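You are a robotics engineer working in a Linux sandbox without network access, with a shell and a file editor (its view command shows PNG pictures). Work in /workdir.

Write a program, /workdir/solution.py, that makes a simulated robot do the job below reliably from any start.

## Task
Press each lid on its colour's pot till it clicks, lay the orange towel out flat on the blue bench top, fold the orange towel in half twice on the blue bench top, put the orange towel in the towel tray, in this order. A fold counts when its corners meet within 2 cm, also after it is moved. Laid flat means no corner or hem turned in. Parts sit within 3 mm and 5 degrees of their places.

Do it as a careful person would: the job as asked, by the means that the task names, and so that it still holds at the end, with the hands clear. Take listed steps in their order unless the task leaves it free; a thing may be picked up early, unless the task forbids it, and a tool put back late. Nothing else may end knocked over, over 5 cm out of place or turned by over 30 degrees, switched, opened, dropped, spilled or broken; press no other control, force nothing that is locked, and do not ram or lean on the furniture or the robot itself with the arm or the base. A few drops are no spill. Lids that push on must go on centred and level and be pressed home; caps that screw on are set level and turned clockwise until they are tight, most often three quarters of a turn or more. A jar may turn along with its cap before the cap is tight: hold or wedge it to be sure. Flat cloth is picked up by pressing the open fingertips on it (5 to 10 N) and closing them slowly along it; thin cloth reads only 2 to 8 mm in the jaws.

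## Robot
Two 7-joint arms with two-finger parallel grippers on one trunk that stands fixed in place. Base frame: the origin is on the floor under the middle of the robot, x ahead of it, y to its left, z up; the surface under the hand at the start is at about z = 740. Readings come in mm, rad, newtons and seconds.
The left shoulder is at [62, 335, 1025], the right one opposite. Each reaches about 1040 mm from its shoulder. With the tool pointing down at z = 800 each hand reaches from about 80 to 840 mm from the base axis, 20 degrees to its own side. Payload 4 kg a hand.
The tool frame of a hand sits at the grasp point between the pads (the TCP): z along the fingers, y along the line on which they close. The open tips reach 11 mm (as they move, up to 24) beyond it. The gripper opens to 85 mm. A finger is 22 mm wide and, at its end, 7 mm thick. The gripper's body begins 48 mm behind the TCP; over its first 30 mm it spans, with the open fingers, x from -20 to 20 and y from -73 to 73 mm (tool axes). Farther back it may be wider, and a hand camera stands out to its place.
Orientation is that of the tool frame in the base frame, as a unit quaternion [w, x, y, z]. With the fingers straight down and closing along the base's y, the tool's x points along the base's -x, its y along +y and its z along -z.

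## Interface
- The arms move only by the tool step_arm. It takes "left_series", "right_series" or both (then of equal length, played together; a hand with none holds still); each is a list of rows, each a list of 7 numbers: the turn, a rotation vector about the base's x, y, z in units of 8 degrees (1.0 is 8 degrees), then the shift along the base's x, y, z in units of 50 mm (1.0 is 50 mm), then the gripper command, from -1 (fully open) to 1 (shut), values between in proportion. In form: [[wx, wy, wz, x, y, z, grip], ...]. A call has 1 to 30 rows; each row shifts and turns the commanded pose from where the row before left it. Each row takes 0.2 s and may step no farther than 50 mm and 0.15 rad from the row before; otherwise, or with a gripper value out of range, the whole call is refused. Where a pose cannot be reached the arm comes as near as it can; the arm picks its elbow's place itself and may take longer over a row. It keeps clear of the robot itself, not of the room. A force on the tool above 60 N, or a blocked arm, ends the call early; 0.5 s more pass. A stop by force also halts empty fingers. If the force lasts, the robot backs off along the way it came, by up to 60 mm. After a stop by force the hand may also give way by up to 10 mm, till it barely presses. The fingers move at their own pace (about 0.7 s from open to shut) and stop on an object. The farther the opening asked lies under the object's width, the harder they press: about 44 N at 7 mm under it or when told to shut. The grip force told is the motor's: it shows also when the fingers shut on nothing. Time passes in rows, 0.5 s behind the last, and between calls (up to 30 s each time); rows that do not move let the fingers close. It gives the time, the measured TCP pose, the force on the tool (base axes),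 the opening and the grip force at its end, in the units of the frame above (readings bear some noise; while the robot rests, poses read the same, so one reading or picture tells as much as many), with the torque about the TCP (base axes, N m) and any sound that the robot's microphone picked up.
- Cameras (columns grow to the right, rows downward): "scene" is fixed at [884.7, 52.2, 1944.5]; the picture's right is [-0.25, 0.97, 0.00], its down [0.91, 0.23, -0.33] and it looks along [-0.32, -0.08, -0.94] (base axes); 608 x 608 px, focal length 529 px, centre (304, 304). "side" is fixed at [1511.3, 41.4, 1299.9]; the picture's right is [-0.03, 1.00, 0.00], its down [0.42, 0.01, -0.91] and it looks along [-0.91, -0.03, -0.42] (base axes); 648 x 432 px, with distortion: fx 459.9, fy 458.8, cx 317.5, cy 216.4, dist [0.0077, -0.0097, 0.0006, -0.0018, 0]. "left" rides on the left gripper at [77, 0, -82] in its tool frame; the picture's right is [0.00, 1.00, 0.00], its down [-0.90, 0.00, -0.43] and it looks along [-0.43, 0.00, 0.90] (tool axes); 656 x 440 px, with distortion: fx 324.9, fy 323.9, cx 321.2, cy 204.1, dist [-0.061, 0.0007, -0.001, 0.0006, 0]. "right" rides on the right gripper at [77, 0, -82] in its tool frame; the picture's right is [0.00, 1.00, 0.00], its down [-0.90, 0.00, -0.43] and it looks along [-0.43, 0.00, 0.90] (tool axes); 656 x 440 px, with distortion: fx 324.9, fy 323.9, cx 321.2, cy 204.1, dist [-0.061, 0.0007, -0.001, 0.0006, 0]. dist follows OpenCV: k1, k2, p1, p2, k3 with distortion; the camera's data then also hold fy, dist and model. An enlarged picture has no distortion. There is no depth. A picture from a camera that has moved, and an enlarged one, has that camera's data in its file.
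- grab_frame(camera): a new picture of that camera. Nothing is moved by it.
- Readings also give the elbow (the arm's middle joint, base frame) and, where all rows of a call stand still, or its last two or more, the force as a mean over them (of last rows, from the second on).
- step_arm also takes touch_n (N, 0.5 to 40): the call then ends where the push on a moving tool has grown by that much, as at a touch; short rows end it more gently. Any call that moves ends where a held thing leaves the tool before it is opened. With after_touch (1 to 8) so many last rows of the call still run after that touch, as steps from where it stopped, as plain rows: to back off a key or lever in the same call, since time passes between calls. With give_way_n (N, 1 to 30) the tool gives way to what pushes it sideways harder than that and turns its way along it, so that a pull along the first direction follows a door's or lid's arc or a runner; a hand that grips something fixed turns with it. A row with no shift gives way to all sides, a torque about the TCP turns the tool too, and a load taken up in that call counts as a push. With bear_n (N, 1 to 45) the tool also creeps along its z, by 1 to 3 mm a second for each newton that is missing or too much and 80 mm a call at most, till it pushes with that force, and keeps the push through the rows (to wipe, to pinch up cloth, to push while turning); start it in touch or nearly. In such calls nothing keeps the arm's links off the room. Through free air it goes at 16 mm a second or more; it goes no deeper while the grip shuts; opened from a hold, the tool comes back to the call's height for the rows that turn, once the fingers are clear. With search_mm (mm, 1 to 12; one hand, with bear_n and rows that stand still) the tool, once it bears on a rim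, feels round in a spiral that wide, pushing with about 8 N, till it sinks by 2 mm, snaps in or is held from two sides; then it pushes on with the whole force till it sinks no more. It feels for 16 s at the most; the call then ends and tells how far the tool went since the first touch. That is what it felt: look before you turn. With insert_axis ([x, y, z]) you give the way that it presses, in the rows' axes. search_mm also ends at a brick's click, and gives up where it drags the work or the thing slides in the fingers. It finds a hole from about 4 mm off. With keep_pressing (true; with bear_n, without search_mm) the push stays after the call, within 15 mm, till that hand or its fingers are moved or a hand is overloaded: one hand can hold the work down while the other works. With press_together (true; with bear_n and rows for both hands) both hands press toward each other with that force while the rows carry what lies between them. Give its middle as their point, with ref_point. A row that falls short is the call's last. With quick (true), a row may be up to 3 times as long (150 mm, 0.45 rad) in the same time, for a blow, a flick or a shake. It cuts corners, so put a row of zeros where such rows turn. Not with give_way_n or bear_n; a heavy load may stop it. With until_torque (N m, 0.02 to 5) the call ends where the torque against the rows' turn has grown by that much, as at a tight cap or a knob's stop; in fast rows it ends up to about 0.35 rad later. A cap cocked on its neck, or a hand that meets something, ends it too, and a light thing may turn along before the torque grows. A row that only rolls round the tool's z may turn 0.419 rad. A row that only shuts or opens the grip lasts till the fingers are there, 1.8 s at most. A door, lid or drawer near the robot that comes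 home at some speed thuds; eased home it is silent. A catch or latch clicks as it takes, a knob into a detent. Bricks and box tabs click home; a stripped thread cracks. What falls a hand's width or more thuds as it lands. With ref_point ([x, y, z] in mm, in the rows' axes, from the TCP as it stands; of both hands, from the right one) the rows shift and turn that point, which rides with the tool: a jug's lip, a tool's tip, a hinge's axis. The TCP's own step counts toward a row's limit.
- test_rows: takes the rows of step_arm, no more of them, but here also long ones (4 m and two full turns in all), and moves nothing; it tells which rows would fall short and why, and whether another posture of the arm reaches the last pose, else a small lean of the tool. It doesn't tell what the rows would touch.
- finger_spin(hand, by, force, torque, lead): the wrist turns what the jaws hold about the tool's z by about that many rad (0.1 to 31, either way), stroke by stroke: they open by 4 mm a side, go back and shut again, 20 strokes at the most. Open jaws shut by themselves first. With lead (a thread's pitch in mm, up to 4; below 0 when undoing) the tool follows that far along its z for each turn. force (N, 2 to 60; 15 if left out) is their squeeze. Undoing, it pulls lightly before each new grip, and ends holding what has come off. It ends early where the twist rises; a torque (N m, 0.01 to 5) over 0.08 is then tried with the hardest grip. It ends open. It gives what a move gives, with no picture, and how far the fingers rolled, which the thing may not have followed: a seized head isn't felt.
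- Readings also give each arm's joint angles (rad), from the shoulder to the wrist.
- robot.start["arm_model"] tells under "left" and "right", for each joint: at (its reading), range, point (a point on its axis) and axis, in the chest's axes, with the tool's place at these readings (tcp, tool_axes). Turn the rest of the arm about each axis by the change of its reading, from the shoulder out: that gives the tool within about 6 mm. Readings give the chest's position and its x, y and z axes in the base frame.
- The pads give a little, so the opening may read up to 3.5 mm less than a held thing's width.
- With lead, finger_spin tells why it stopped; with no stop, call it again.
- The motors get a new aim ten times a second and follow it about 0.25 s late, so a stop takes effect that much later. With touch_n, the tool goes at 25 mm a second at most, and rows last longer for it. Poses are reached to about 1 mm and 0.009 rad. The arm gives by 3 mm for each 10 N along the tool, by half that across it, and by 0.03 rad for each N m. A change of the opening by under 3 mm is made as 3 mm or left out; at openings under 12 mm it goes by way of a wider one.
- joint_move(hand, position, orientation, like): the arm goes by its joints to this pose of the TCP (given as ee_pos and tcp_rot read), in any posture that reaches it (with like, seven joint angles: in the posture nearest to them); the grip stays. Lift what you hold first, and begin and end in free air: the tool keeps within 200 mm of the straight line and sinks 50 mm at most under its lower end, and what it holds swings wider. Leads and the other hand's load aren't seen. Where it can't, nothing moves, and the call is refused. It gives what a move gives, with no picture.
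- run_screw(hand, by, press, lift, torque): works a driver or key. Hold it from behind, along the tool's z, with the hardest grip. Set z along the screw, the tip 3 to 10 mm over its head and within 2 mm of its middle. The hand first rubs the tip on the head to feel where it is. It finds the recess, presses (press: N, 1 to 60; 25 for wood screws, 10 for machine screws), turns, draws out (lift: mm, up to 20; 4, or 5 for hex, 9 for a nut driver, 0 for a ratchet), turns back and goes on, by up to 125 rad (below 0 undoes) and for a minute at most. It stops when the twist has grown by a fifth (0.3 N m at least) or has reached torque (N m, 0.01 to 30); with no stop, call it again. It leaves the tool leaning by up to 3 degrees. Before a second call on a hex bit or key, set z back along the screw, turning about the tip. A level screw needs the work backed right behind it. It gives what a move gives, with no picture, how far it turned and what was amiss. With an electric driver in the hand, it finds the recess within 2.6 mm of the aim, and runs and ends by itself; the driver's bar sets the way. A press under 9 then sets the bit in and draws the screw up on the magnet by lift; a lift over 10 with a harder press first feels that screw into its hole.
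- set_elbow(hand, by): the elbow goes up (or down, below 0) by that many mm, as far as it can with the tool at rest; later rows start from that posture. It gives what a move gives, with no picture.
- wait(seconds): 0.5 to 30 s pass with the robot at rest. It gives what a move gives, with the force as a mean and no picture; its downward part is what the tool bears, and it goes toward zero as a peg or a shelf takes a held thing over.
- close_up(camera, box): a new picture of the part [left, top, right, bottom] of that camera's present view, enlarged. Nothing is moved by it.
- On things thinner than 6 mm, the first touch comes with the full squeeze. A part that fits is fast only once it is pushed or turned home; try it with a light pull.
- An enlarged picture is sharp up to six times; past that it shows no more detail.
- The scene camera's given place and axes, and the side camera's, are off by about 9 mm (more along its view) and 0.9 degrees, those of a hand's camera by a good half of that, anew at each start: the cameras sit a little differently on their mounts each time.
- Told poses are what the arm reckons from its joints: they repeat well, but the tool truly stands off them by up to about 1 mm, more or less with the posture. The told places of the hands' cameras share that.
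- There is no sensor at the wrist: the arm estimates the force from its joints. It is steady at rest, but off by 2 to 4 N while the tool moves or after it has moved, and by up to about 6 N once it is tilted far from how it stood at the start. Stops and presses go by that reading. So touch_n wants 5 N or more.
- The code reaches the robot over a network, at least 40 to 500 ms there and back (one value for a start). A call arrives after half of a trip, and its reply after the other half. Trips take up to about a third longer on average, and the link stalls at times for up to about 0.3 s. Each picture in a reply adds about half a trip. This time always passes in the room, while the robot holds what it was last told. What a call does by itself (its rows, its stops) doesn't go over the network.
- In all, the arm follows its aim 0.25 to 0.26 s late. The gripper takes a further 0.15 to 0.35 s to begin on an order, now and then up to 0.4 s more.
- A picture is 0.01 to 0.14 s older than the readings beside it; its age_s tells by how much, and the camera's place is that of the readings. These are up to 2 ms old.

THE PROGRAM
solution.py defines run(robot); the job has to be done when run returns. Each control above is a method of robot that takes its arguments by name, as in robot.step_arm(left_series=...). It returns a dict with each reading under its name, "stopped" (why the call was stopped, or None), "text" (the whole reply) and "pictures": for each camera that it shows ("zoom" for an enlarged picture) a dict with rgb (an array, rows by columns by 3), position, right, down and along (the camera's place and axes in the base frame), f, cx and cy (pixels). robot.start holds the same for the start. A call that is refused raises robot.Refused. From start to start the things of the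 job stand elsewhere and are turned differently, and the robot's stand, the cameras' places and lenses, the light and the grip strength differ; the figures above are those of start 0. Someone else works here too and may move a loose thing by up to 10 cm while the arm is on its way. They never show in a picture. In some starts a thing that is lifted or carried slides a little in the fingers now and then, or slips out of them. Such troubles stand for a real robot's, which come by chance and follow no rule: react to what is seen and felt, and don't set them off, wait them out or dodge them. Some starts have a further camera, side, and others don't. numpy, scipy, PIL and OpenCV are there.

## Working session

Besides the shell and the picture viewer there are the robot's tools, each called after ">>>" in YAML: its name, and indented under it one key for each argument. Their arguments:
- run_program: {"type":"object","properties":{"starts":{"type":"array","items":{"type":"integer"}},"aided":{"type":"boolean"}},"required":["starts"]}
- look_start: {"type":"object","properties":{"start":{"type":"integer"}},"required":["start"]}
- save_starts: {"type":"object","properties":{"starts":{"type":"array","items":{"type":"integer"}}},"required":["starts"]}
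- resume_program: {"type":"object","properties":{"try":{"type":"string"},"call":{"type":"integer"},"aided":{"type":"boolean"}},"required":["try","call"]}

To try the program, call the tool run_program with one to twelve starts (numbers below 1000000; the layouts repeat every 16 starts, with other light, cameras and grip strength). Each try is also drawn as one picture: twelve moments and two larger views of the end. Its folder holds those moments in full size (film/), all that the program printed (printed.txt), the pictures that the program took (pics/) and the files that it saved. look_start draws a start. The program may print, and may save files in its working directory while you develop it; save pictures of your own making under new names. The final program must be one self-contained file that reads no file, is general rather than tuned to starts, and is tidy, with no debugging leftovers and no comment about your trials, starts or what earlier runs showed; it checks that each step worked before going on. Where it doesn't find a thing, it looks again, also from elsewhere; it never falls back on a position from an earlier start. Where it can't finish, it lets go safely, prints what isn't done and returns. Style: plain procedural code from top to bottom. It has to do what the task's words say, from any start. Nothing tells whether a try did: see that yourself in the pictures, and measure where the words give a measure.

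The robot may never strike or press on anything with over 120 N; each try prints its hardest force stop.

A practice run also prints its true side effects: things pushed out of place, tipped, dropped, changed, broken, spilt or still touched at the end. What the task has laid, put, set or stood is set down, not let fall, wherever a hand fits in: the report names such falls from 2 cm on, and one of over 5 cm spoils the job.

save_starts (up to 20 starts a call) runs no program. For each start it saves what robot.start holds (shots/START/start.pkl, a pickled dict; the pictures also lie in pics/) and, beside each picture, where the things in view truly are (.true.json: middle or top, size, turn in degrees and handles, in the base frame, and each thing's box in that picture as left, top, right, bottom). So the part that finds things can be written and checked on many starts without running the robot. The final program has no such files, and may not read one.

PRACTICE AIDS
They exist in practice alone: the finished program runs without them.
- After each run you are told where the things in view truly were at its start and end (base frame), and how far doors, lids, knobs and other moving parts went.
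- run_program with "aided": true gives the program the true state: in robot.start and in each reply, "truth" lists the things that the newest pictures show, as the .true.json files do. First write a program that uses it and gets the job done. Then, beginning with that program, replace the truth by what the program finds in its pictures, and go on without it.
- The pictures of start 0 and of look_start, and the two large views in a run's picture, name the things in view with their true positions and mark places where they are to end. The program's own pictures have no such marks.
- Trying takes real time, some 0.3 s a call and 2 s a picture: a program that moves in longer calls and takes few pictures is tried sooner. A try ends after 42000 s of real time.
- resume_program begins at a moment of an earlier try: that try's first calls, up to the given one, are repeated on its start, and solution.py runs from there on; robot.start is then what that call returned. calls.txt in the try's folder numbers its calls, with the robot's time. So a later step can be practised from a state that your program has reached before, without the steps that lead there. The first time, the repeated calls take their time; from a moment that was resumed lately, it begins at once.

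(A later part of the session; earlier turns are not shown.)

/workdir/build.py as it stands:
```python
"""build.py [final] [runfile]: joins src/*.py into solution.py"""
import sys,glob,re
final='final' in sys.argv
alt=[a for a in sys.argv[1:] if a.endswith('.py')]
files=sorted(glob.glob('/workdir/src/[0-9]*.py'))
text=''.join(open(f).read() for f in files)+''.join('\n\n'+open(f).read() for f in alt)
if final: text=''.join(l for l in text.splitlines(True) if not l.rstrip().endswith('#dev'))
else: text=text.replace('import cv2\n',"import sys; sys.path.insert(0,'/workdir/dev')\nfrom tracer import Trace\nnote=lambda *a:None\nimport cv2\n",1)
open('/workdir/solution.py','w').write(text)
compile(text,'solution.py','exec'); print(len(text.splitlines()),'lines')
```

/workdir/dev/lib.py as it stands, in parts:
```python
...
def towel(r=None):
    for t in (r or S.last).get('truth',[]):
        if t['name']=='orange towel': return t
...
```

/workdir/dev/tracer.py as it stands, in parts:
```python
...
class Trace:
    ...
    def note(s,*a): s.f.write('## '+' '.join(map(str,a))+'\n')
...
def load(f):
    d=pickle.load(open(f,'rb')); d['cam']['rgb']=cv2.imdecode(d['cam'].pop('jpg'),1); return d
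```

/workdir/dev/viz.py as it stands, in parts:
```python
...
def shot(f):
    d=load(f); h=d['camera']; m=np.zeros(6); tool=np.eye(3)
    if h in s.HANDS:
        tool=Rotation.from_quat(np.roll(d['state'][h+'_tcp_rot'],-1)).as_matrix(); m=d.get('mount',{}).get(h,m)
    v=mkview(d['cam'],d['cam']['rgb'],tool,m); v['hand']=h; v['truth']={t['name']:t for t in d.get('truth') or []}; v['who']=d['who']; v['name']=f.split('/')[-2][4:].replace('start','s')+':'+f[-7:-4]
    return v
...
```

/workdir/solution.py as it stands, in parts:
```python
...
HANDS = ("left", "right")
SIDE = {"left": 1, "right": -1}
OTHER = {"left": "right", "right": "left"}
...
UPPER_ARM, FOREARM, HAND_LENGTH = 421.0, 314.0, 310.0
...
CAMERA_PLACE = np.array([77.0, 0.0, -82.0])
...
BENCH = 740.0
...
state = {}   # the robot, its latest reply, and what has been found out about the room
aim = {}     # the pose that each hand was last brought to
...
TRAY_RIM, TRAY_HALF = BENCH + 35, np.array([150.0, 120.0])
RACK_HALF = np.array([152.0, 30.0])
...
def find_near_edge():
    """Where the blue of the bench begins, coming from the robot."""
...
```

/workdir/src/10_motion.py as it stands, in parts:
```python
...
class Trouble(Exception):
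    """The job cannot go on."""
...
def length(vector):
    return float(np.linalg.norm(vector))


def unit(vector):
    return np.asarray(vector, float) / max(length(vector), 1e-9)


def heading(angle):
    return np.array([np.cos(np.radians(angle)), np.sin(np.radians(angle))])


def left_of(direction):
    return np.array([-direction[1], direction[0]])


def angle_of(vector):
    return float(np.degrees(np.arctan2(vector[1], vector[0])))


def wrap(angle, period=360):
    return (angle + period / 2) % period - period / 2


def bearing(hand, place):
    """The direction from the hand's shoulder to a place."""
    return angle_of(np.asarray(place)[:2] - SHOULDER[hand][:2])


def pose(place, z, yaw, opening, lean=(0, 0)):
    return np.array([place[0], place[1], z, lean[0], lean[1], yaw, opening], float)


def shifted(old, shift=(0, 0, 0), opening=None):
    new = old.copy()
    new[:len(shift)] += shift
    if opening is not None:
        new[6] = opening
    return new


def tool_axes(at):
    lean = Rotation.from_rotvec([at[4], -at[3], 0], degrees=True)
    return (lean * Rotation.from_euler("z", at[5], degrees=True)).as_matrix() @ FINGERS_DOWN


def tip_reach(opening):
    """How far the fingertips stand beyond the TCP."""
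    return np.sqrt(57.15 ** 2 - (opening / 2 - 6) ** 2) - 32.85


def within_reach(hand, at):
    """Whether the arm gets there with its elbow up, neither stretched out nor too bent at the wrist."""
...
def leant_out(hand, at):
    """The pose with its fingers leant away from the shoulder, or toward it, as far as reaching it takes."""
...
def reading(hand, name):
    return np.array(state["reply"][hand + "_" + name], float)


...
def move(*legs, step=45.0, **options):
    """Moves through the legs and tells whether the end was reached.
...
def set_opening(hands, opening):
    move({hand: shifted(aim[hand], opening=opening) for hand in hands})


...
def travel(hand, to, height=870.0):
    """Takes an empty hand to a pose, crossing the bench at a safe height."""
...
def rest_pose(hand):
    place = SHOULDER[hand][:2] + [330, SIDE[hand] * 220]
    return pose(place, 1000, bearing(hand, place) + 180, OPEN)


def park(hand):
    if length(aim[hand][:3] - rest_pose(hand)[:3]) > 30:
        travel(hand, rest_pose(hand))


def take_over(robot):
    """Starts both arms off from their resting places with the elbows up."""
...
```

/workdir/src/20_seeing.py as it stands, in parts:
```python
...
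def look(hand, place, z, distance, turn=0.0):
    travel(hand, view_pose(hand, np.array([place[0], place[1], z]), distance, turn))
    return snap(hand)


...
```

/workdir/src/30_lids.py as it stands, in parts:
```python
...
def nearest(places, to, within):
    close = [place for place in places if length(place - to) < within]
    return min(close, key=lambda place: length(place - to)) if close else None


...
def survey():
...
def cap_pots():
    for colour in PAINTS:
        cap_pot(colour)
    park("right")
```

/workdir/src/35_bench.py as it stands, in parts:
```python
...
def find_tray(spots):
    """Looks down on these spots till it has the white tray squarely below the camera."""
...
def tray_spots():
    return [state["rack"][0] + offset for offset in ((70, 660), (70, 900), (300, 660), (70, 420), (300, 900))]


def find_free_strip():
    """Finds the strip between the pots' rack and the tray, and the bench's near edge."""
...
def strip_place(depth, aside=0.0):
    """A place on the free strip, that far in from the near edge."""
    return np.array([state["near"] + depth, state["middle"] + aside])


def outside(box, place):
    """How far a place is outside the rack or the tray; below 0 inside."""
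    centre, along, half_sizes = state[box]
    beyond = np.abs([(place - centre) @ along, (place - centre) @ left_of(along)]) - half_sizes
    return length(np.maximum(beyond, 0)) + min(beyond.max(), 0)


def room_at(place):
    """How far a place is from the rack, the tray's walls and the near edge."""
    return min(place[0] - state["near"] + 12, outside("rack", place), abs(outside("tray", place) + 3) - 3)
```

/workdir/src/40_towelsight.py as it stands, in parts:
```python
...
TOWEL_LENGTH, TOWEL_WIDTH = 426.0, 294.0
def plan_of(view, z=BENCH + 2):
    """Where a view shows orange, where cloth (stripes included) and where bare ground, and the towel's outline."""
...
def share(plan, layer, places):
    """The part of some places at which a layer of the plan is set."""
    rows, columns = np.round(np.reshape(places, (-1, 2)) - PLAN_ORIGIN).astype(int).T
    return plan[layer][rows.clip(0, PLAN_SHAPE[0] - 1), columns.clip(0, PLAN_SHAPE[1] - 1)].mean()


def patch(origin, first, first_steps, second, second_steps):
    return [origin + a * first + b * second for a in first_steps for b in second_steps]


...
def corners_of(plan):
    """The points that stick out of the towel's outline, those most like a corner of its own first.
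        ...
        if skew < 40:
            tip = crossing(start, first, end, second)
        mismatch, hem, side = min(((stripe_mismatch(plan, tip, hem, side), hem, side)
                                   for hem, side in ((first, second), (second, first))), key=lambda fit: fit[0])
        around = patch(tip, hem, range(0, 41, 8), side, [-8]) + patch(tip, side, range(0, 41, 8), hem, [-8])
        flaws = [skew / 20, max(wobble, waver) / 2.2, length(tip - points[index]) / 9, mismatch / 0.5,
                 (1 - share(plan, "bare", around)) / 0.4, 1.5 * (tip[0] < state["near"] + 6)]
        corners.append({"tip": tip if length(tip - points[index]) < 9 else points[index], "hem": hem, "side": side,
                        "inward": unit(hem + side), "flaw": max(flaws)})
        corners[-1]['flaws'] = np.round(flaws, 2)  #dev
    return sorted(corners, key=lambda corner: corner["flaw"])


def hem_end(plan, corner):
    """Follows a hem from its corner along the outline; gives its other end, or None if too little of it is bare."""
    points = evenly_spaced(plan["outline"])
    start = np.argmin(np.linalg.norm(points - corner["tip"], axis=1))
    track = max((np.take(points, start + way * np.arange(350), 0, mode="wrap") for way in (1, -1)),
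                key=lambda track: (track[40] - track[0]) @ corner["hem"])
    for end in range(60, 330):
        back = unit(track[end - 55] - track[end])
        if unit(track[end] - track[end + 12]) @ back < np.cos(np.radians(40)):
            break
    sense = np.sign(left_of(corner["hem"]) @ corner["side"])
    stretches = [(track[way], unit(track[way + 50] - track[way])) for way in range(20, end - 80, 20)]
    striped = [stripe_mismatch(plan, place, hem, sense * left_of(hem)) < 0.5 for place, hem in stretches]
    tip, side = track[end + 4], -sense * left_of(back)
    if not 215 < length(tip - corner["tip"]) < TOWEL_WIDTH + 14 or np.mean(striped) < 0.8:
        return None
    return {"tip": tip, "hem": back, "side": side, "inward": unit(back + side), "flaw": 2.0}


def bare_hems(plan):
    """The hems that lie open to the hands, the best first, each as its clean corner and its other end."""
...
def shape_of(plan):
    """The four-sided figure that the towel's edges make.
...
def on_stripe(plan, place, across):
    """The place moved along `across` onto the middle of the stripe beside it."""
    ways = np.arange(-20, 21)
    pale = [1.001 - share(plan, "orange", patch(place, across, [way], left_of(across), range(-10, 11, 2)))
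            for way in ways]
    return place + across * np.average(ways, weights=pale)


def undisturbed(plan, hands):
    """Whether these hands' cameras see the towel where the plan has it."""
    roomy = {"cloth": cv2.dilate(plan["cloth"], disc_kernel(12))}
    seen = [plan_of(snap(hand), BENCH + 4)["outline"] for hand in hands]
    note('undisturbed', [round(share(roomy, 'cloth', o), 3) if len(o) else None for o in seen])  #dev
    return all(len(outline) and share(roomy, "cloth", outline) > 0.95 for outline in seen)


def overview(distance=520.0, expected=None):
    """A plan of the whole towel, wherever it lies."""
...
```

```bash
cd /workdir; cat > src/50_handling.py <<'EOF'


# ---------------------------------------------------------------- handling the towel
#
# A grip is a place, the direction along which the fingers close there, and the direction in which the cloth is to
# lead off toward the other hand. Cloth buckles best along its weave, so the fingers close along an edge if one shows.

PINCH_OPENING = 40.0
HEM_INSET, SIDE_INSET = 28.0, 18.0   # how far in from the hem and from the side a corner is pinched


class Lost(Exception):
    """The towel is not held, or does not lie, as it should."""


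def thickness(hand):
    return float(reading(hand, "gripper_width"))


def has_cloth(hand):
    return aim[hand][6] == 0 and thickness(hand) >= 0.8


def fingertips(hand):
    return aim[hand][:3] + tool_axes(aim[hand])[:, 2] * tip_reach(aim[hand][6])


def tips_pose(place, height, yaw, opening, lean):
    """The pose that has its fingertips over a place, their lowest edge that high above the bench."""
    at = pose(place, BENCH + height + 11 * np.sin(np.radians(length(lean))), yaw, opening, lean)
    return shifted(at, -tool_axes(at)[:, 2] * tip_reach(opening))


def level_pose(hand, place, height, yaw, opening, lean=(0, 0)):
    """A pose with both fingertips equally high, as near that yaw and lean as the reach allows."""
    outward = bearing(hand, place)
    askew = wrap(yaw - outward, 180)
    for swivel in range(0, 91, 10):
        eased = np.sign(askew) * min(swivel, abs(askew))
        way = heading(outward + askew - eased)
        for tilt in sorted(range(-24, 25 + swivel // 3, 2), key=lambda tilt: abs(tilt - way @ lean)):
            at = tips_pose(place, height, yaw - eased, opening, tilt * way)
            if within_reach(hand, at) and within_reach(hand, shifted(at, [0, 0, 40])):
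                return at
    raise Lost


def holding(hand, place, height, lead, lean=(0, 0)):
    """The pose that holds the pinched cloth over a place, leading off from the fingers along `lead`."""
    outward = bearing(hand, place)
    yaw = outward + 180 + np.clip(wrap(angle_of(lead) - state["twist"][hand] - outward - 180), -140, 140)
    for tilt in sorted(range(-30, 72, 2), key=abs):
        at = tips_pose(place, height, yaw, 0, lean + tilt * heading(outward))
        if within_reach(hand, at):
            break
    return at


def kept_apart(places, pose_for):
    """Poses over a place for each hand, leant apart as far as wrists and cameras need; a far hand leans least."""
    for lean in range(0, 32, 2):
        toward = {hand: unit(places.get(OTHER[hand], place) - place) for hand, place in places.items()}
        poses = {hand: pose_for(hand, lean * min(1, 1 + way[0]) * way) for hand, way in toward.items()}
        wrists = [at[:3] - HAND_LENGTH * tool_axes(at)[:, 2] for at in poses.values()]
        cameras = [at[:3] + tool_axes(at) @ CAMERA_PLACE for at in poses.values()]
        if len(poses) == 1 or (length(wrists[0] - wrists[1]) > 240 and length(cameras[0] - cameras[1]) > 110):
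            break
    return poses


def both_holding(middle, height, span, line=90.0):
    """Both hands either side of a place, `line` pointing from the right one to the left one."""
    places = {hand: middle + SIDE[hand] * heading(line) * span / 2 for hand in HANDS}
    return kept_apart(places, lambda hand, lean: holding(hand, places[hand], height, -SIDE[hand] * heading(line), lean))


def pinch_yaw(hand, place, closing, lead):
    """Of the two yaws that close the fingers along a direction, the one that leaves the wrist room to turn."""
    wanted = angle_of(lead) + 180 + 45 * SIDE[hand]
    middle = bearing(hand, place) + 180
    turn = wrap(wanted + wrap(angle_of(closing) + 90 - wanted, 180) - middle)
    return middle + (turn if abs(turn) <= 118 else wrap(turn + 180))


def pressing_poses(grips, opening):
    """The poses that put the fingertips on the bench at these grips."""
    return kept_apart({hand: grip[0] for hand, grip in grips.items()},
                      lambda hand, lean: level_pose(hand, grips[hand][0], -2, pinch_yaw(hand, *grips[hand]), opening, lean))


def touch_down(poses, pile, plan=None):
    """Brings the fingertips down on cloth at most `pile` high, unless it no longer lies as in the plan."""
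    if not all(travel(hand, shifted(at, [0, 0, 60]), height=at[2] + 90) for hand, at in poses.items()):
        raise Lost
    if plan and not undisturbed(plan, poses):
        raise Lost
    move({hand: shifted(at, [0, 0, pile + 6]) for hand, at in poses.items()}, step=20)
    move(poses, step=5, touch_n=6)


def work_fingers(hands, opening, force, drift):
    """Opens or shuts the fingers slowly while they press on the cloth; each hand shifts by its drift meanwhile."""
    rows = []
    for part in np.linspace(0, 1, 9)[1:]:
        rows.append({})
        for hand in hands:
            before = aim[hand][6]
            width = before + part * (opening - before)
            sink = tool_axes(aim[hand])[:, 2] * (tip_reach(before) - tip_reach(width))
            # Rows that also shift a little do not wait for the fingers, which then move evenly.
            rows[-1][hand] = shifted(aim[hand], sink + part * np.append(drift.get(hand, (0.4, 0)), 0), width)
    move({"rows": 2}, *rows, {"rows": 2}, bear_n=force)


def withdraw(hands):
    move({hand: shifted(aim[hand], -50 * tool_axes(aim[hand])[:, 2]) for hand in hands}, step=17)


def let_go(hands, opening=50.0):
    set_opening(hands, opening)
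    withdraw(hands)


def pinch(grips, pile, plan=None, thinnest=1.7, thickest=30.0, drift=None):
    """Presses the open fingertips on the cloth and closes them along it; tells whether each holds a proper fold."""
    touch_down(pressing_poses(grips, PINCH_OPENING), pile, plan)
    work_fingers(grips, 0, 9, drift or {})
    for hand, (place, closing, lead) in grips.items():
        state["twist"][hand] = angle_of(lead) - aim[hand][5]
        note('pinched', hand, np.round(place), 'w', thickness(hand), 'g', reading(hand, 'grasp_force'), 'lean', round(length(aim[hand][3:5])), 'twist', round(wrap(state['twist'][hand])))  #dev
    if all(thinnest < thickness(hand) < thickest for hand in grips):
        return True
    work_fingers(grips, PINCH_OPENING, 6, {hand: -way for hand, way in (drift or {}).items()})
    withdraw(grips)
    return False


def smooth_out(strokes, pile):
    """Sets two fingertips down at a place and spreads them: one holds the cloth, the other wipes it outward."""
    grips = {hand: (place + 6 * outward, outward, -outward) for hand, (place, outward) in strokes.items()}
    poses = pressing_poses(grips, 12)
    closing = {hand: heading(at[5] + 90) for hand, at in poses.items()}
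    outward = {hand: way * np.sign(way @ strokes[hand][1]) for hand, way in closing.items()}
    touch_down({hand: shifted(at, [0, 0, 0, *(2 * outward[hand])]) for hand, at in poses.items()}, pile)
    work_fingers(strokes, 70, 7, {hand: 29 * way for hand, way in outward.items()})
    withdraw(strokes)
    report('smoothed')  #dev


def fingers_fit(place, closing):
    reach = PINCH_OPENING / 2 + 14
    return all(room_at(point) > 3 for point in patch(place, closing, (-reach, 0, reach), left_of(closing), (-13, 13)))


def corner_grip(corner, deep=False):
    """A grip at a point of the outline where the fingers have room, or None."""
    tip, hem, side, inward = (corner[part] for part in ("tip", "hem", "side", "inward"))
    grips = [(tip + depth * inward, heading(angle_of(inward) + turn), inward)
             for depth in (32, 44, 56) for turn in (0, 30, -30, 60, -60)]
    if corner["woven"] and deep:
        grips.insert(0, (tip + 60 * inward, side, inward))
    elif corner["woven"]:
        grips[:0] = [(tip + (SIDE_INSET + more) * hem + (HEM_INSET + further) * side, side, hem)
                     for more, further in ((0, 0), (12, 0), (0, 12))]
    return next((grip for grip in grips if fingers_fit(*grip[:2])), None)


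def take_corner(hand, corner, deep=False):
    """Looks closely at a point of the outline and pinches it up; gives it as seen then, or None."""
    expected = corner["tip"]
    for _ in range(3):
        grip = corner_grip(corner, deep)
        if grip is None:
            return None
        turn = wrap(pinch_yaw(hand, *grip) - bearing(hand, grip[0]) - 180)
        plan = plan_of(look(hand, corner["tip"] + 10 * corner["inward"], BENCH, 250, np.clip(turn, -90, 90)))
        close = [seen for seen in corners_of(plan) if length(seen["tip"] - expected) < 45]
        note('examine', hand, np.round(corner['tip']), [(np.round(c['tip']), c['flaws']) for c in close])  #dev
        if close and close[0]["flaw"] < max(1, corner["flaw"]):
            corner = close[0]
        elif close:
            corner = dict(corner, tip=nearest([seen["tip"] for seen in close], expected, 45))
        grip = corner_grip(corner, deep)
        if grip is None or not share(plan, "cloth", grip[0]):
            return None
        if pinch({hand: grip}, 14.0 if corner["flaw"] < 1 else 30.0):
            return corner
    return None


def carry(*legs, step=40.0):
    """Moves hands that hold the towel, and makes sure that they still do."""
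    arrived = move(*legs, step=step)
    if not arrived or not all(has_cloth(hand) for hand in HANDS if any(hand in leg for leg in legs)):
        raise Lost


def held_line():
    """Middle, span and direction of the line from the right hand's fingertips to the left one's."""
    left, right = fingertips("left")[:2], fingertips("right")[:2]
    return (left + right) / 2, length(left - right), angle_of(left - right)


def hoist(to, height, span, line):
    """Lifts the towel with both hands till it hangs free, then takes it over a place."""
    middle, _, start = held_line()
    turn = wrap(line - start)
    carry({hand: leant_out(hand, shifted(aim[hand], [0, 0, 20])) for hand in HANDS}, step=10)
    carry(*[both_holding(middle + part ** 2 * (to - middle), 20 + min(1, 1.6 * part) * (height - 20), span,
                         start + part * turn) for part in np.linspace(0, 1, 9)[1:]], step=32)


def tauten(middle, height, most):
    """Draws the hands apart till the cloth between them pulls; gives a span that keeps it nearly taut."""
    taut = not move(both_holding(middle, height, most), step=2.5, touch_n=8)
    span = held_line()[1] - 7 * taut
    note('taut', taut, round(span), reading('left', 'ft_force'), reading('right', 'ft_force'))  #dev
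    return span


def laying_path(end, direction, hanging):
    """Places and heights for a hold that lets hanging cloth touch down trailing, and lays it out up to `end`."""
    stations = [(1.25 * hanging + 70, hanging + 7), (hanging + 10, hanging - 18), (hanging - 40, hanging - 38),
                (40, 28), (0, 5)]
    return [(end - way * direction, height) for way, height in stations]


def put_down():
    """Lowers whatever the hands still hold onto the free strip of bench and lets go of it."""
    holders = [hand for hand in HANDS if has_cloth(hand)]
    if len(holders) == 2:
        move(both_holding(strip_place(330), 330, min(held_line()[1], 240)))
    for hand in HANDS:
        if hand not in holders[:1] and length(aim[hand][:3] - rest_pose(hand)[:3]) > 30:
            let_go([hand])
            park(hand)
    for hand in holders[:1]:
        lead = (0, -SIDE[hand])
        move({hand: leant_out(hand, shifted(aim[hand], [0, 0, max(0.0, 930 - aim[hand][2])]))},
             {hand: holding(hand, strip_place(400), 420, lead)}, {hand: holding(hand, strip_place(130), 20, lead), "step": 30})
        let_go([hand])
EOF
cat > src/60_spread.py <<'EOF'


# ---------------------------------------------------------------- laying it out flat

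HEM_SPAN = TOWEL_WIDTH - 2 * SIDE_INSET   # between two holds on the corners of a hem
HEM_DROP = TOWEL_LENGTH - HEM_INSET - 8   # how far the towel hangs down from them


def hand_for(corner):
    """The hand that, holding this corner, has the hem hanging on the robot's side of its fingers."""
    return "left" if left_of(corner["hem"]) @ corner["side"] > 0 else "right"


def take_hold(plan, shake_out):
    """Pinches the towel at its best corner, or at its worst to shake folds out; gives the hand and the corner."""
    corners = [corner for corner in corners_of(plan) if corner_grip(corner)]
    for corner in corners[::-1 if shake_out else 1][:4]:
        hand = hand_for(corner) if corner["woven"] else "left" if corner["inward"][1] < 0 else "right"
        park(OTHER[hand])
        taken = take_corner(hand, corner)
        if taken:
            return hand, taken
    raise Lost


def take_lowest_corner(hand, deep):
    """Hangs the towel from a hand, trails its lowest corner out on the bench, and pinches it with the other."""
    other, side = OTHER[hand], SIDE[hand]
    park(other)
    for _ in range(2):
        rise = leant_out(hand, shifted(aim[hand], [0, 0, max(0.0, 930 - aim[hand][2])]))
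        carry({hand: rise}, {hand: holding(hand, strip_place(210, -side * 140), 530, (0, -side))}, {"rows": 3})
        carry({hand: holding(hand, strip_place(210, side * 120), 270, (0, -side))},
              {hand: holding(hand, strip_place(210, side * 225), 150, (0, -side))}, step=30)
        expected = strip_place(210, -side * 60)
        plan = plan_of(look(other, expected, BENCH, 400, side * 90 - bearing(other, expected)))
        trailing = [corner for corner in corners_of(plan)
                    if length(corner["tip"] - fingertips(hand)[:2]) > 215 and side * corner["inward"][1] > -0.2]
        note('trailing', [(np.round(c['tip']), c['flaws']) for c in trailing])  #dev
        trailing.sort(key=lambda corner: 40 * np.clip(corner["flaw"], 1, 2) + side * corner["tip"][1])
        for corner in trailing[:2]:
            taken = take_corner(other, corner, deep)
            if taken:
                return taken
        park(other)
    raise Lost


def lay_as_triangle(keeper):
    """Lays the towel down from two opposite ends and lets go of one; the corners between point to the robot."""
    free, side = OTHER[keeper], SIDE[keeper]
    span = np.clip(held_line()[1] - 10, 240, 320)
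    carry(both_holding(strip_place(200), 280, span), both_holding(strip_place(150), 390, span))
    span = tauten(strip_place(150), 390, 390)
    carry(both_holding(strip_place(20), 330, span), {"rows": 2}, step=25)
    side_view()  #dev
    aside = next((side * way for way in range(-20, 90, 10)
                  if room_at(strip_place(360, side * (way - span / 2))) > 60), side * 90)
    carry(both_holding(strip_place(125), 215, span), both_holding(strip_place(320, aside), 72, span),
          both_holding(strip_place(360, aside), 68, span), step=26)
    carry({free: holding(free, strip_place(360, aside - side * (span / 2 - 15)), 20, (0, side))}, step=20)
    let_go([free])


def take_other_end_of_hem(keeper):
    """Looks for the corner whose hem runs to the hand that holds the triangle, and pinches it with the other."""
    free, held = OTHER[keeper], fingertips(keeper)[:2]
    corners = corners_of(plan_of(look(free, held - [200, SIDE[keeper] * 150], BENCH, 380)))
    note('peaks', keeper, np.round(held), [(np.round(c['tip']), round(float(c['flaw']), 1), round(c['hem'] @ unit(held - c['tip']), 2), round(length(held - c['tip']))) for c in corners])  #dev
    for corner in corners:
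        to_keeper = held - corner["tip"]
        if corner["woven"] and corner["hem"] @ unit(to_keeper) > 0.88 and 190 < length(to_keeper) < TOWEL_WIDTH + 10:
            return take_corner(free, corner) is not None
    return False


def take_hem_by_triangle(plan, shake_out):
    """Gets hold of both ends of a hem of the crumpled towel."""
    keeper, kept = take_hold(plan, shake_out)
    for _ in range(3):
        lowest = take_lowest_corner(keeper, kept["flaw"] < 1)
        if kept["flaw"] >= 1 and lowest["flaw"] < kept["flaw"]:
            keeper, kept = OTHER[keeper], lowest
        note('keeper', keeper, round(float(kept['flaw']), 2), 'normal' if hand_for(kept) == keeper else 'mirror')  #dev
        lay_as_triangle(keeper)
        if take_other_end_of_hem(keeper):
            return
        kept = dict(kept, flaw=np.inf)
    raise Lost


def take_bare_hem(plan, ends):
    """Pinches both ends of a hem at once."""
    left, right = sorted(ends, key=lambda end: -end["tip"][1] - 0.15 * SIDE[hand_for(end)] * TOWEL_WIDTH / 2)
    if not pinch({"left": corner_grip(left), "right": corner_grip(right)}, 24, plan):
        raise Lost


def lay_from_hem():
    """Lays the towel down toward the robot, till the held hem is past the bench's edge and can fall open there."""
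    span = np.clip(held_line()[1], 200, HEM_SPAN - 8)
    hoist(strip_place(300), HEM_DROP + 45, span, 90)
    span = tauten(strip_place(300), HEM_DROP + 45, HEM_SPAN)
    path = laying_path(strip_place(-24), heading(180), HEM_DROP)
    carry(both_holding(path[0][0], HEM_DROP + 30, span), both_holding(*path[0], span), {"rows": 2}, step=25)
    side_view()  #dev
    beyond = strip_place(max(-50, 212 - state["near"]))
    carry(*[both_holding(*station, span) for station in path[1:-1]], both_holding(beyond, 12, span), step=24)
    report('laid')  #dev
    let_go(HANDS)


def hangs_over_edge(outline):
    """Whether the towel lies open across the bench's near edge."""
    at_edge = outline[outline[:, 0] < state["near"] + 12]
    far_end = outline[outline[:, 0] > outline[:, 0].max() - 70]
    return len(at_edge) > 0 and np.ptp(at_edge[:, 1]) > 200 and np.ptp(far_end[:, 1]) > 250


def front():
    """How far in from the near edge the hands can work on a hem."""
    return max(28, 315 - state["near"])


def draw_in(plan):
    """Presses the shut fingertips on the towel's far end and slides it till all of it is on the bench."""
    shape = shape_of(plan)
    far = shape["corners"][np.argsort(shape["corners"][:, 0])[2:]]
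    across = unit(far[0] - far[1]) * np.sign(far[0][1] - far[1][1])
    start, goal = far.mean(0) + 75 * left_of(across), strip_place(front() + TOWEL_LENGTH - 75)

    def pressing(part):
        way = unit(across + part * (heading(90) - across))
        return {hand: level_pose(hand, start + part * (goal - start) + SIDE[hand] * 122 * way, -2, 180, 0) for hand in HANDS}

    touch_down(pressing(0), 12)
    move({"rows": 2}, *[{hand: shifted(at, [0, 0, 2]) for hand, at in pressing(part).items()}
                        for part in np.linspace(0.1, 1, 10)], step=16, bear_n=7)
    withdraw(HANDS)


def lies_flat(shape):
    short_by = [TOWEL_LENGTH, TOWEL_WIDTH] - shape["sizes"]
    return np.abs(short_by).max() < 10 and shape["ends"].max() < 11 and shape["gaps"].max() < 9 and shape["stray"] < 2.5


def nearly_flat(shape):
    return np.all(shape["sizes"] > [TOWEL_LENGTH - 70, TOWEL_WIDTH - 14]) and shape["stray"] < 4.2


def smooth_corners(shape):
    """Wipes out the corners that are curled or turned in, and the near hem if that is folded back."""
    along, folded_back = shape["along"], TOWEL_LENGTH - shape["sizes"][0]
    for end in (-1, 1):
        strokes = {}
        for corner, gap in zip(shape["corners"], shape["gaps"]):
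            side = np.sign((corner - shape["centre"]) @ left_of(along))
            hand, outward = "left" if side > 0 else "right", unit(end * along + side * left_of(along))
            if end * (corner - shape["centre"]) @ along < 0:
                continue
            if end < 0 and folded_back > 12:
                strokes[hand] = (corner + (folded_back + 26) * along - side * 30 * left_of(along), -along)
            elif gap > 6:
                strokes[hand] = (corner - max(70, 2 * gap + 26) * outward, outward)
        note('strokes', end, list(strokes))  #dev
        if strokes:
            for hand in set(HANDS) - set(strokes):
                park(hand)
            smooth_out(strokes, 14)


def spread_towel(shake_out):
    """Lays the towel out flat; gives its plan."""
    smoothed = lost = False
    while state["reply"]["time"] < state["deadline"]:
        plan = overview()
        shape = shape_of(plan)
        if lies_flat(shape):
            return plan
        hems = [hem for hem in bare_hems(plan) if all(corner_grip(end) for end in hem) and not (lost or shake_out)]
        try:
            if hangs_over_edge(plan["outline"]) and not lost:
                note('ACTION draw')  #dev
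                draw_in(plan)
            elif nearly_flat(shape) and not smoothed:
                note('ACTION smooth')  #dev
                smoothed = True
                smooth_corners(shape)
            else:
                note('ACTION', [[(np.round(c['tip']), round(float(c['flaw']), 1)) for c in hem] for hem in hems])  #dev
                if hems:
                    take_bare_hem(plan, hems[-1 if nearly_flat(shape) else 0])
                else:
                    take_hem_by_triangle(plan, shake_out)
                smoothed = shake_out = False
                lay_from_hem()
            lost = False
        except Lost:
            note('LOST', __import__('traceback').format_exc().split('File')[-2:])  #dev
            lost = True
            put_down()
    raise Trouble("the towel was not laid out flat")
EOF
cat > src/70_fold.py <<'EOF'


# ---------------------------------------------------------------- folding it and putting it away

FOLDED_ONCE = np.array([TOWEL_WIDTH, TOWEL_LENGTH / 2])
FOLDED_TWICE = np.array([TOWEL_LENGTH / 2, TOWEL_WIDTH / 2])
GRIP_MARGIN = 20.0   # between a hold on a crease and the towel's edge


def neatly_folded(shape, sizes):
    """Whether the layers lie on each other so well that they cover hardly more than one of them does."""
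    excess = shape["sizes"] - sizes
    return excess.min() > -10 and excess.max() < 14 and shape["gaps"].max() < 12 and shape["stray"] < 4


def grips_along(middle, line, size):
    """A grip at either end of a line across the towel."""
    return {hand: (middle + SIDE[hand] * line * (size / 2 - GRIP_MARGIN), left_of(line), -SIDE[hand] * line)
            for hand in HANDS}


def lay_folded(end, direction, hanging, line):
    """Lifts the pinched crease till the halves hang together, and lays them out with the crease at `end`."""
    span = held_line()[1]
    path = laying_path(end, direction, hanging)
    hoist(path[0][0], hanging + 25, span, line)
    report('hanging')  #dev
    carry(both_holding(*path[0], span, line), {"rows": 3}, step=20)
    side_view()  #dev
    carry(*[both_holding(*station, span, line) for station in path[1:]], step=20)
    let_go(HANDS, 24)


def fold_across(plan):
    """Folds the flat towel hem to hem; gives its plan."""
    for _ in range(3):
        shape = shape_of(plan)
        grips = grips_along(shape["centre"], left_of(shape["along"]), TOWEL_WIDTH)
        grips = {hand: (on_stripe(plan, place, closing), closing, lead) for hand, (place, closing, lead) in grips.items()}
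        if lies_flat(shape) and pinch(grips, 8, plan):
            crease = max(40, 360 - state["near"])
            lay_folded(strip_place(crease), heading(180), TOWEL_LENGTH / 2 - 8, 90)
            return overview(430, strip_place(crease + 100))
        plan = overview()
    raise Lost


def fold_again(plan):
    """Folds the doubled towel side to side; gives its plan."""
    for _ in range(4):
        shape = shape_of(plan)
        if not neatly_folded(shape, FOLDED_ONCE):
            break
        line = left_of(shape["along"]) * np.sign(left_of(shape["along"])[0])
        if pinch(grips_along(shape["centre"], line, FOLDED_ONCE[1]), 10, plan, thinnest=2.7, thickest=8):
            lay_folded(np.array([shape["centre"][0], state["middle"] + 110]), heading(90), TOWEL_WIDTH / 2 - 12, 0)
            return overview(400, np.array([shape["centre"][0], state["middle"] + 45]))
        plan = overview(430, shape["centre"])
    raise Lost


def lay_in_tray():
    """Carries the hanging towel over the tray's far wall, lets it touch down there and lays it out across."""
    centre, along, _ = state["tray"]
    span, line = held_line()[1], angle_of(along) + 6
    across = heading(line + 90)
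    hoist(centre + 135 * across, 190, span, line)
    carry(both_holding(centre + 135 * across, 142, span, line), {"rows": 2}, step=20)
    side_view()  #dev
    carry(*[both_holding(centre + way * across, height, span, line)
            for way, height in ((100, 100), (60, 60), (20, 32), (-58, 16))], step=15)
    let_go(HANDS, 24)


def put_in_tray(plan):
    """Takes the folded towel by its last crease into the tray, and checks that it lies there as neatly."""
    find_tray([state["tray"][0]] + tray_spots())
    for _ in range(4):
        shape = shape_of(plan)
        if not neatly_folded(shape, FOLDED_TWICE):
            break
        outward = left_of(shape["along"])
        grips = grips_along(shape["centre"] + (shape["sizes"][1] / 2 - 8) * outward, shape["along"], FOLDED_TWICE[0])
        if pinch(grips, 20, plan, thinnest=3.5, drift={hand: -17 * outward for hand in HANDS}):
            lay_in_tray()
            plan = overview(400, state["tray"][0])
            shape = shape_of(plan)
            if neatly_folded(shape, FOLDED_TWICE) and max(outside("tray", corner) for corner in shape["corners"]) < 0:
                return shape
            break
        plan = overview(400, shape["centre"])
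    raise Lost


def see_to_towel():
    """Spreads, folds and puts away the towel, beginning again wherever a step has gone wrong."""
    shake_out = False
    while state["reply"]["time"] < state["deadline"]:
        plan = spread_towel(shake_out)
        note('STAGE flat')  #dev
        try:
            plan = fold_across(plan)
            note('STAGE fold1')  #dev
            plan = fold_again(plan)
            note('STAGE fold2')  #dev
            shape = put_in_tray(plan)
            note('STAGE tray')  #dev
            corner = shape["corners"][0]
            outward = unit(shape["along"] + left_of(shape["along"]))
            smooth_out({"left": (corner - 70 * outward, outward)}, 24)
            overview(400, state["tray"][0])
            return
        except Lost:
            note('LOST', __import__('traceback').format_exc().split('File')[-2:])  #dev
            shake_out = True
            put_down()
    raise Trouble("the towel was not folded and put in the tray")
EOF
cat > src/90_run.py <<'EOF'


def run(robot):
    robot = Trace(robot); globals()['note'] = robot.note  #dev
    take_over(robot)
    state["deadline"] = 700
    try:
        survey()
        cap_pots()
        find_free_strip()
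        see_to_towel()
        print("The lids are on, and the towel lies folded in the tray.")
    except Trouble as trouble:
        print("Not done:", trouble)
    for hand in HANDS:
        park(hand)


def side_view():  #dev
    if 'side' in state["robot"].start["pictures"]: state["robot"].grab_frame(camera="side")  #dev
def report(tag):  #dev
    for t in state['reply'].get('truth', []):  #dev
        if t['name'] == 'orange towel':  #dev
            o = np.array(t['own_corners']); d = lambda i, j: round(length(o[i] - o[j]))  #dev
            note('REPORT', tag, 'hems', d(0, 1), d(3, 2), 'sides', d(0, 3), d(1, 2), 'diag', d(0, 2), d(1, 3), 'top', t['top_z'], 'open', t['lies_open'], np.round(o - [0, 0, 740]).astype(int).tolist())  #dev
EOF
python3 - <<'EOF'
p='/workdir/src/40_towelsight.py'; t=open(p).read()
t=t.replace('''"inward": unit(hem + side), "flaw": max(flaws)})''','''"inward": unit(hem + side), "flaw": max(flaws), "woven": max(flaws) < 1.3})''')
t=t.replace('''"inward": unit(back + side), "flaw": 2.0}''','''"inward": unit(back + side), "flaw": 2.0, "woven": True}''')
open(p,'w').write(t)
p='/workdir/src/30_lids.py'; t=open(p).read()
open(p,'w').write(t)
EOF
python3 build.py; sed -n 1,12p runs/012_start1/trace.txt | cut -c1-200; grep -n "truth" dev/tracer.py | head -3
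```

```text
1408 lines
1 join swing_to<take_over<dev_start hand=left posit=[392.0, 555.0, 1000.0] t=8.6 real=23
     l [392.1, 555.3, 1000.3] F=[1.2, -1.9, 0.1] w=85.1 g=0.0 q=[-0.7, 0.3, -0.1, 1.7, 0.0, 1.2, -0.0]
     red pot lid ([498.0, -451.0, 746.0], 0)
     yellow pot lid ([761.0, -437.0, 746.0], 0)
     green pot lid ([372.0, -310.0, 746.0], 0)
     purple pot lid ([460.0, -354.0, 746.0], 0)
     towel [[528, -24, 741], [603, -65, 762], [643, 60, 741], [446, 154, 741]] open=0.26 top=797.0
2 join swing_to<take_over<dev_start hand=right posit=[392.0, -555.0, 1000.0] t=16.0 real=46
     r [392.1, -554.5, 1000.1] F=[-0.7, 2.5, -0.2] w=85.1 g=0.0 q=[-0.1, 0.3, 0.6, 1.7, -0.2, 1.2, 0.2]
3 step travel<look<overview left_=19 t=20.4 real=59
     l [559.5, 115.6, 1153.6] F=[2.1, -0.4, 2.3] w=85.1 g=0.0 q=[-0.1, 0.6, -0.7, 0.9, -0.0, 1.6, 1.1]
4 step snap<look<overview left_=1 t=21.3 real=63
1:"""Development wrapper: writes each call, its reply and the truth to trace.txt; keeps pictures with their state."""
24:                for t in r.get('truth',[]):
34:                pickle.dump(dict(mount=dict(sys._getframe(1).f_globals.get('mount',{})),cam=q,camera=kw.get('camera'),who=who,truth=r.get('truth'),state={k:v for k,v in s.state.items() if k not in('pictures','text')}),open(f'shot_{s.n:03d}.pkl','wb'))
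```

```bash
cd /workdir; cat > dev/reach.py <<'EOF'
"""dry run of the two-hand moves on all layouts: poses out of reach, leans, wrist and camera room"""
import sys,json,glob; sys.path.insert(0,'/workdir'); sys.path.insert(0,'/workdir/dev')
import numpy as np, solution as s
from solution import *
log=[]
def fake_move(*legs,step=45,**o):
    for leg in legs:
        for h in HANDS:
            if h in leg:
                jump=(length(leg[h][3:5]-aim[h][3:5]),abs(leg[h][5]-aim[h][5]))
                aim[h]=leg[h].copy(); off=aim[h][5]-bearing(h,aim[h])-180
                if not within_reach(h,aim[h]): log.append(f'UNREACH {h[0]} {np.round(aim[h]).astype(int).tolist()}')
                if 'left' in leg and 'right' in leg and (jump[1]>40): log.append(f'jump {h[0]} {np.round(jump)}')
                M['lean']=max(M['lean'],length(aim[h][3:5])); M['yaw']=max(M['yaw'],abs(off))
        if all(h in leg for h in HANDS):
            w=[aim[h][:3]-310*tool_axes(aim[h])[:,2] for h in HANDS]; c=[aim[h][:3]+tool_axes(aim[h])@CAMERA_PLACE for h in HANDS]
            M['wrist']=min(M['wrist'],length(w[0]-w[1])); M['cam']=min(M['cam'],length(c[0]-c[1]))
    return True
s.move=fake_move; s.thickness=lambda h:4.5; s.reading=lambda h,n:0; s.side_view=lambda:0; s.report=lambda t:0; s.undisturbed=lambda *a:True
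def stage(name,f):
    global M
    M=dict(lean=0,yaw=0,wrist=999,cam=999); log.clear()
    try: f()
    except Lost: log.append('LOST')
    if len(sys.argv)>1 or log or M['wrist']<235 or M['cam']<105: print(n,name,{k:round(v) for k,v in M.items()},log[:3])
for n in range(16):
    T={}
    for f in sorted(glob.glob(f'/workdir/shots/{n}/pics/*.true.json')): T.update({t['name']:t for t in json.load(open(f))['things']})
    b=T['blue bench top']['top']; t=T['tray']; a=np.radians(t['yaw']); edge=t['top'][1]-120*abs(np.sin(a))-150*abs(np.cos(a))
    state.update(near=b[0]-350,middle=(edge+b[1]-270)/2,twist={}); state['rack']=(np.array([state['near']+190,b[1]-300]),heading(0),RACK_HALF); state['tray']=(np.array(t['top'][:2]),heading(wrap(t['yaw']+90,180)),TRAY_HALF)
    def fresh():
        for h in HANDS: aim[h]=rest_pose(h)
    def hem(depth,way):
        ends=[dict(tip=strip_place(depth,k*147),hem=heading(-90*k),side=heading(way),inward=unit(heading(-90*k)+heading(way)),flaw=.5,woven=True) for k in(1,-1)]
        fresh(); take_bare_hem(None,ends); log.append(('swivel',[round(wrap(aim[h][5]-90,180)) for h in HANDS])) if abs(wrap(aim['left'][5]-90,180))+abs(wrap(aim['right'][5]-90,180))>1 else 0; lay_from_hem()
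    stage('near hem',lambda:hem(front(),0)); stage('far hem',lambda:hem(front()+426,180))
    def f1():
        fresh(); pinch(grips_along(strip_place(front()+213),heading(90),294),8); lay_folded(strip_place(max(40,360-state['near'])),heading(180),205,90)
    x=state['near']+max(40,360-state['near'])+95
    def f2():
        fresh(); pinch(grips_along(np.array([x,state['middle']]),heading(0),213),8); lay_folded(np.array([x,state['middle']+110]),heading(90),135,0)
    def tr():
        fresh(); pinch(grips_along(np.array([x,state['middle']+112]),heading(0),213),8); lay_in_tray()
    def tri():
        for k in HANDS:
            state['twist']={'left':180,'right':180}; aim.update(both_holding(strip_place(200),100,330)); lay_as_triangle(k)
    stage('fold1',f1); stage('fold2',f2); stage('tray',tr); stage('tri',tri)
EOF
python3 dev/reach.py
```

```text
0 far hem {'lean': 48, 'yaw': 83, 'wrist': 281, 'cam': 113} ['UNREACH l [755, 34, 823, 3, -18, 100, 40]', ('swivel', [10, 0])]
1 far hem {'lean': 46, 'yaw': 77, 'wrist': 281, 'cam': 111} ['UNREACH l [756, 158, 822, 0, -8, 90, 40]']
2 far hem {'lean': 46, 'yaw': 78, 'wrist': 281, 'cam': 111} ['UNREACH l [756, 165, 822, 0, -8, 90, 40]', 'UNREACH r [756, -103, 823, 0, 18, 270, 40]']
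4 tray {'lean': 70, 'yaw': 76, 'wrist': 241, 'cam': 191} ['UNREACH r [532, 559, 949, 33, 62, 166, 0]', 'UNREACH r [532, 559, 901, 33, 62, 166, 0]']
5 far hem {'lean': 40, 'yaw': 80, 'wrist': 281, 'cam': 111} ['UNREACH l [713, 54, 821, 0, -2, 90, 40]']
7 far hem {'lean': 46, 'yaw': 78, 'wrist': 281, 'cam': 111} ['UNREACH l [756, 105, 823, 0, -18, 90, 40]', 'UNREACH r [756, -163, 822, 0, 8, 270, 40]']
9 far hem {'lean': 48, 'yaw': 82, 'wrist': 276, 'cam': 110} ['UNREACH l [755, 48, 823, 3, -16, 100, 40]', 'UNREACH r [756, -216, 821, 0, 0, 270, 40]', ('swivel', [10, 0])]
10 far hem {'lean': 56, 'yaw': 62, 'wrist': 258, 'cam': 113} [('swivel', [20, -20])]
12 far hem {'lean': 56, 'yaw': 63, 'wrist': 258, 'cam': 113} [('swivel', [20, -20])]
12 tray {'lean': 38, 'yaw': 54, 'wrist': 242, 'cam': 197} ['UNREACH l [754, 205, 830, 0, 0, 181, 24]']
13 far hem {'lean': 64, 'yaw': 70, 'wrist': 258, 'cam': 120} ['UNREACH r [803, -337, 823, 8, 23, 250, 40]', ('swivel', [30, -20])]
13 fold2 {'lean': 30, 'yaw': 51, 'wrist': 228, 'cam': 191} []
15 far hem {'lean': 48, 'yaw': 80, 'wrist': 281, 'cam': 111} ['UNREACH l [756, 70, 823, 0, -24, 90, 40]', 'UNREACH r [756, -198, 821, 0, 2, 270, 40]']
```

```bash
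cd /workdir; python3 - <<'EOF'
p='src/50_handling.py'; t=open(p).read()
t=t.replace('range(-30, 72, 2)','range(-30, 82, 2)').replace('shifted(at, [0, 0, 40])):','shifted(at, [0, 0, 45])):').replace('shifted(at, [0, 0, 60]), height=at[2] + 90','shifted(at, [0, 0, 45]), height=at[2] + 90')
open(p,'w').write(t)
p='src/90_run.py'; t=open(p).read(); t=t.replace('= 700','= 620'); open(p,'w').write(t)
EOF
python3 build.py; python3 dev/reach.py | cut -c1-150; cat > dev/dry.py <<'EOF'
"""crash check: runs the towel code on stored pictures with a robot that does as told"""
import sys,traceback; sys.path.insert(0,'/workdir/dev')
from viz import *
from solution import *
def fake_move(*legs,step=45,**o):
    for leg in legs:
        for h in HANDS:
            if h in leg: aim[h]=leg[h].copy(); assert aim[h].shape==(7,) and np.isfinite(aim[h]).all()
    state['reply']['time']+=3
    return True
s.move=fake_move; s.thickness=lambda h:4.5; s.reading=lambda h,n:0; s.side_view=lambda:0
s.note=lambda *a:print('   ',*a) if a[0].split()[0] in('ACTION','STAGE','strokes','tray','strip','keeper') else None
def setup():
    state.update(near=330.,middle=20.,twist={},reply={'time':0},deadline=150,rack=(np.array([520.,-250]),heading(0),RACK_HALF),tray=(np.array([537.,434]),heading(-19),TRAY_HALF))
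    for h in HANDS: aim[h]=rest_pose(h)
for f in ['012_start1/shot_005','012_start1/shot_056','012_start1/shot_066','012_start0/shot_179','012_start5/shot_140','012_start4/shot_126','022_start1/shot_016','026_start1/shot_013']:
    v=shot(f'/workdir/runs/{f}.pkl'); s.snap=lambda h:v; setup(); print(f); s.find_tray=lambda x:0
    for fn in (lambda:spread_towel(False),lambda:fold_across(plan_of(v)),lambda:fold_again(plan_of(v)),lambda:put_in_tray(plan_of(v))):
        try: setup(); fn(); print('  ok')
        except (Lost,Trouble) as e: print('  ',type(e).__name__)
v=shot('/workdir/runs/012_start1/shot_066.pkl'); print(find_near_edge())
EOF
python3 dev/dry.py 2>&1 | cut -c1-170 | uniq
```

```text
1408 lines
0 far hem {'lean': 48, 'yaw': 83, 'wrist': 281, 'cam': 113} [('swivel', [10, 0])]
9 far hem {'lean': 48, 'yaw': 82, 'wrist': 276, 'cam': 110} [('swivel', [10, 0])]
10 far hem {'lean': 56, 'yaw': 62, 'wrist': 258, 'cam': 113} [('swivel', [20, -20])]
12 far hem {'lean': 56, 'yaw': 63, 'wrist': 258, 'cam': 113} [('swivel', [20, -20])]
12 tray {'lean': 38, 'yaw': 54, 'wrist': 242, 'cam': 197} ['UNREACH l [754, 205, 830, 0, 0, 181, 24]']
13 far hem {'lean': 64, 'yaw': 70, 'wrist': 258, 'cam': 120} [('swivel', [30, -20])]
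13 fold2 {'lean': 30, 'yaw': 51, 'wrist': 228, 'cam': 191} []
012_start1/shot_005
    ACTION []
    keeper right 0.58 normal
    ACTION []
    keeper right 0.58 normal
   Trouble
   Lost
012_start1/shot_056
    ACTION draw
   Trouble
   Lost
012_start1/shot_066
  ok
   Lost
012_start0/shot_179
    ACTION smooth
    strokes -1 ['left']
    strokes 1 ['right']
    ACTION [[(array([795.,  22.]), 0.5), (array([ 789., -230.]), 2.0)]]
    ACTION smooth
    strokes -1 ['left']
    strokes 1 ['right']
    ACTION [[(array([795.,  22.]), 0.5), (array([ 789., -230.]), 2.0)]]
   Trouble
   Lost
012_start5/shot_140
    ACTION smooth
    strokes -1 ['left', 'right']
    strokes 1 ['left']
    ACTION [[(array([ 744., -219.]), 0.4), (array([742.,  64.]), 0.7)], [(array([742.,  64.]), 0.7), (array([ 744., -219.]), 0.4)]]
    ACTION smooth
    strokes -1 ['left', 'right']
    strokes 1 ['left']
    ACTION [[(array([ 744., -219.]), 0.4), (array([742.,  64.]), 0.7)], [(array([742.,  64.]), 0.7), (array([ 744., -219.]), 0.4)]]
   Trouble
   Lost
012_start4/shot_126
    ACTION smooth
    strokes -1 ['left', 'right']
    strokes 1 ['left', 'right']
    ACTION [[(array([ 370., -211.]), 0.7), (array([365.,  78.]), 2.0)], [(array([738., 147.]), 0.6), (array([ 760., -113.]), 2.0)]]
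    ACTION smooth
    strokes -1 ['left', 'right']
    strokes 1 ['left', 'right']
    ACTION [[(array([ 370., -211.]), 0.7), (array([365.,  78.]), 2.0)], [(array([738., 147.]), 0.6), (array([ 760., -113.]), 2.0)]]
   Trouble
   Lost
022_start1/shot_016
    ACTION [[(array([342.,  60.]), 0.3), (array([ 533., -169.]), 0.3)], [(array([ 533., -169.]), 0.3), (array([342.,  60.]), 0.3)], [(array([695., -30.]), 0.6), (array([5
   Trouble
   Lost
  ok
   Lost
026_start1/shot_013
    ACTION []
    keeper right 0.32 normal
    keeper left 0.32 mirror
    keeper right 0.49 normal
   Trouble
   Lost
322.0
```

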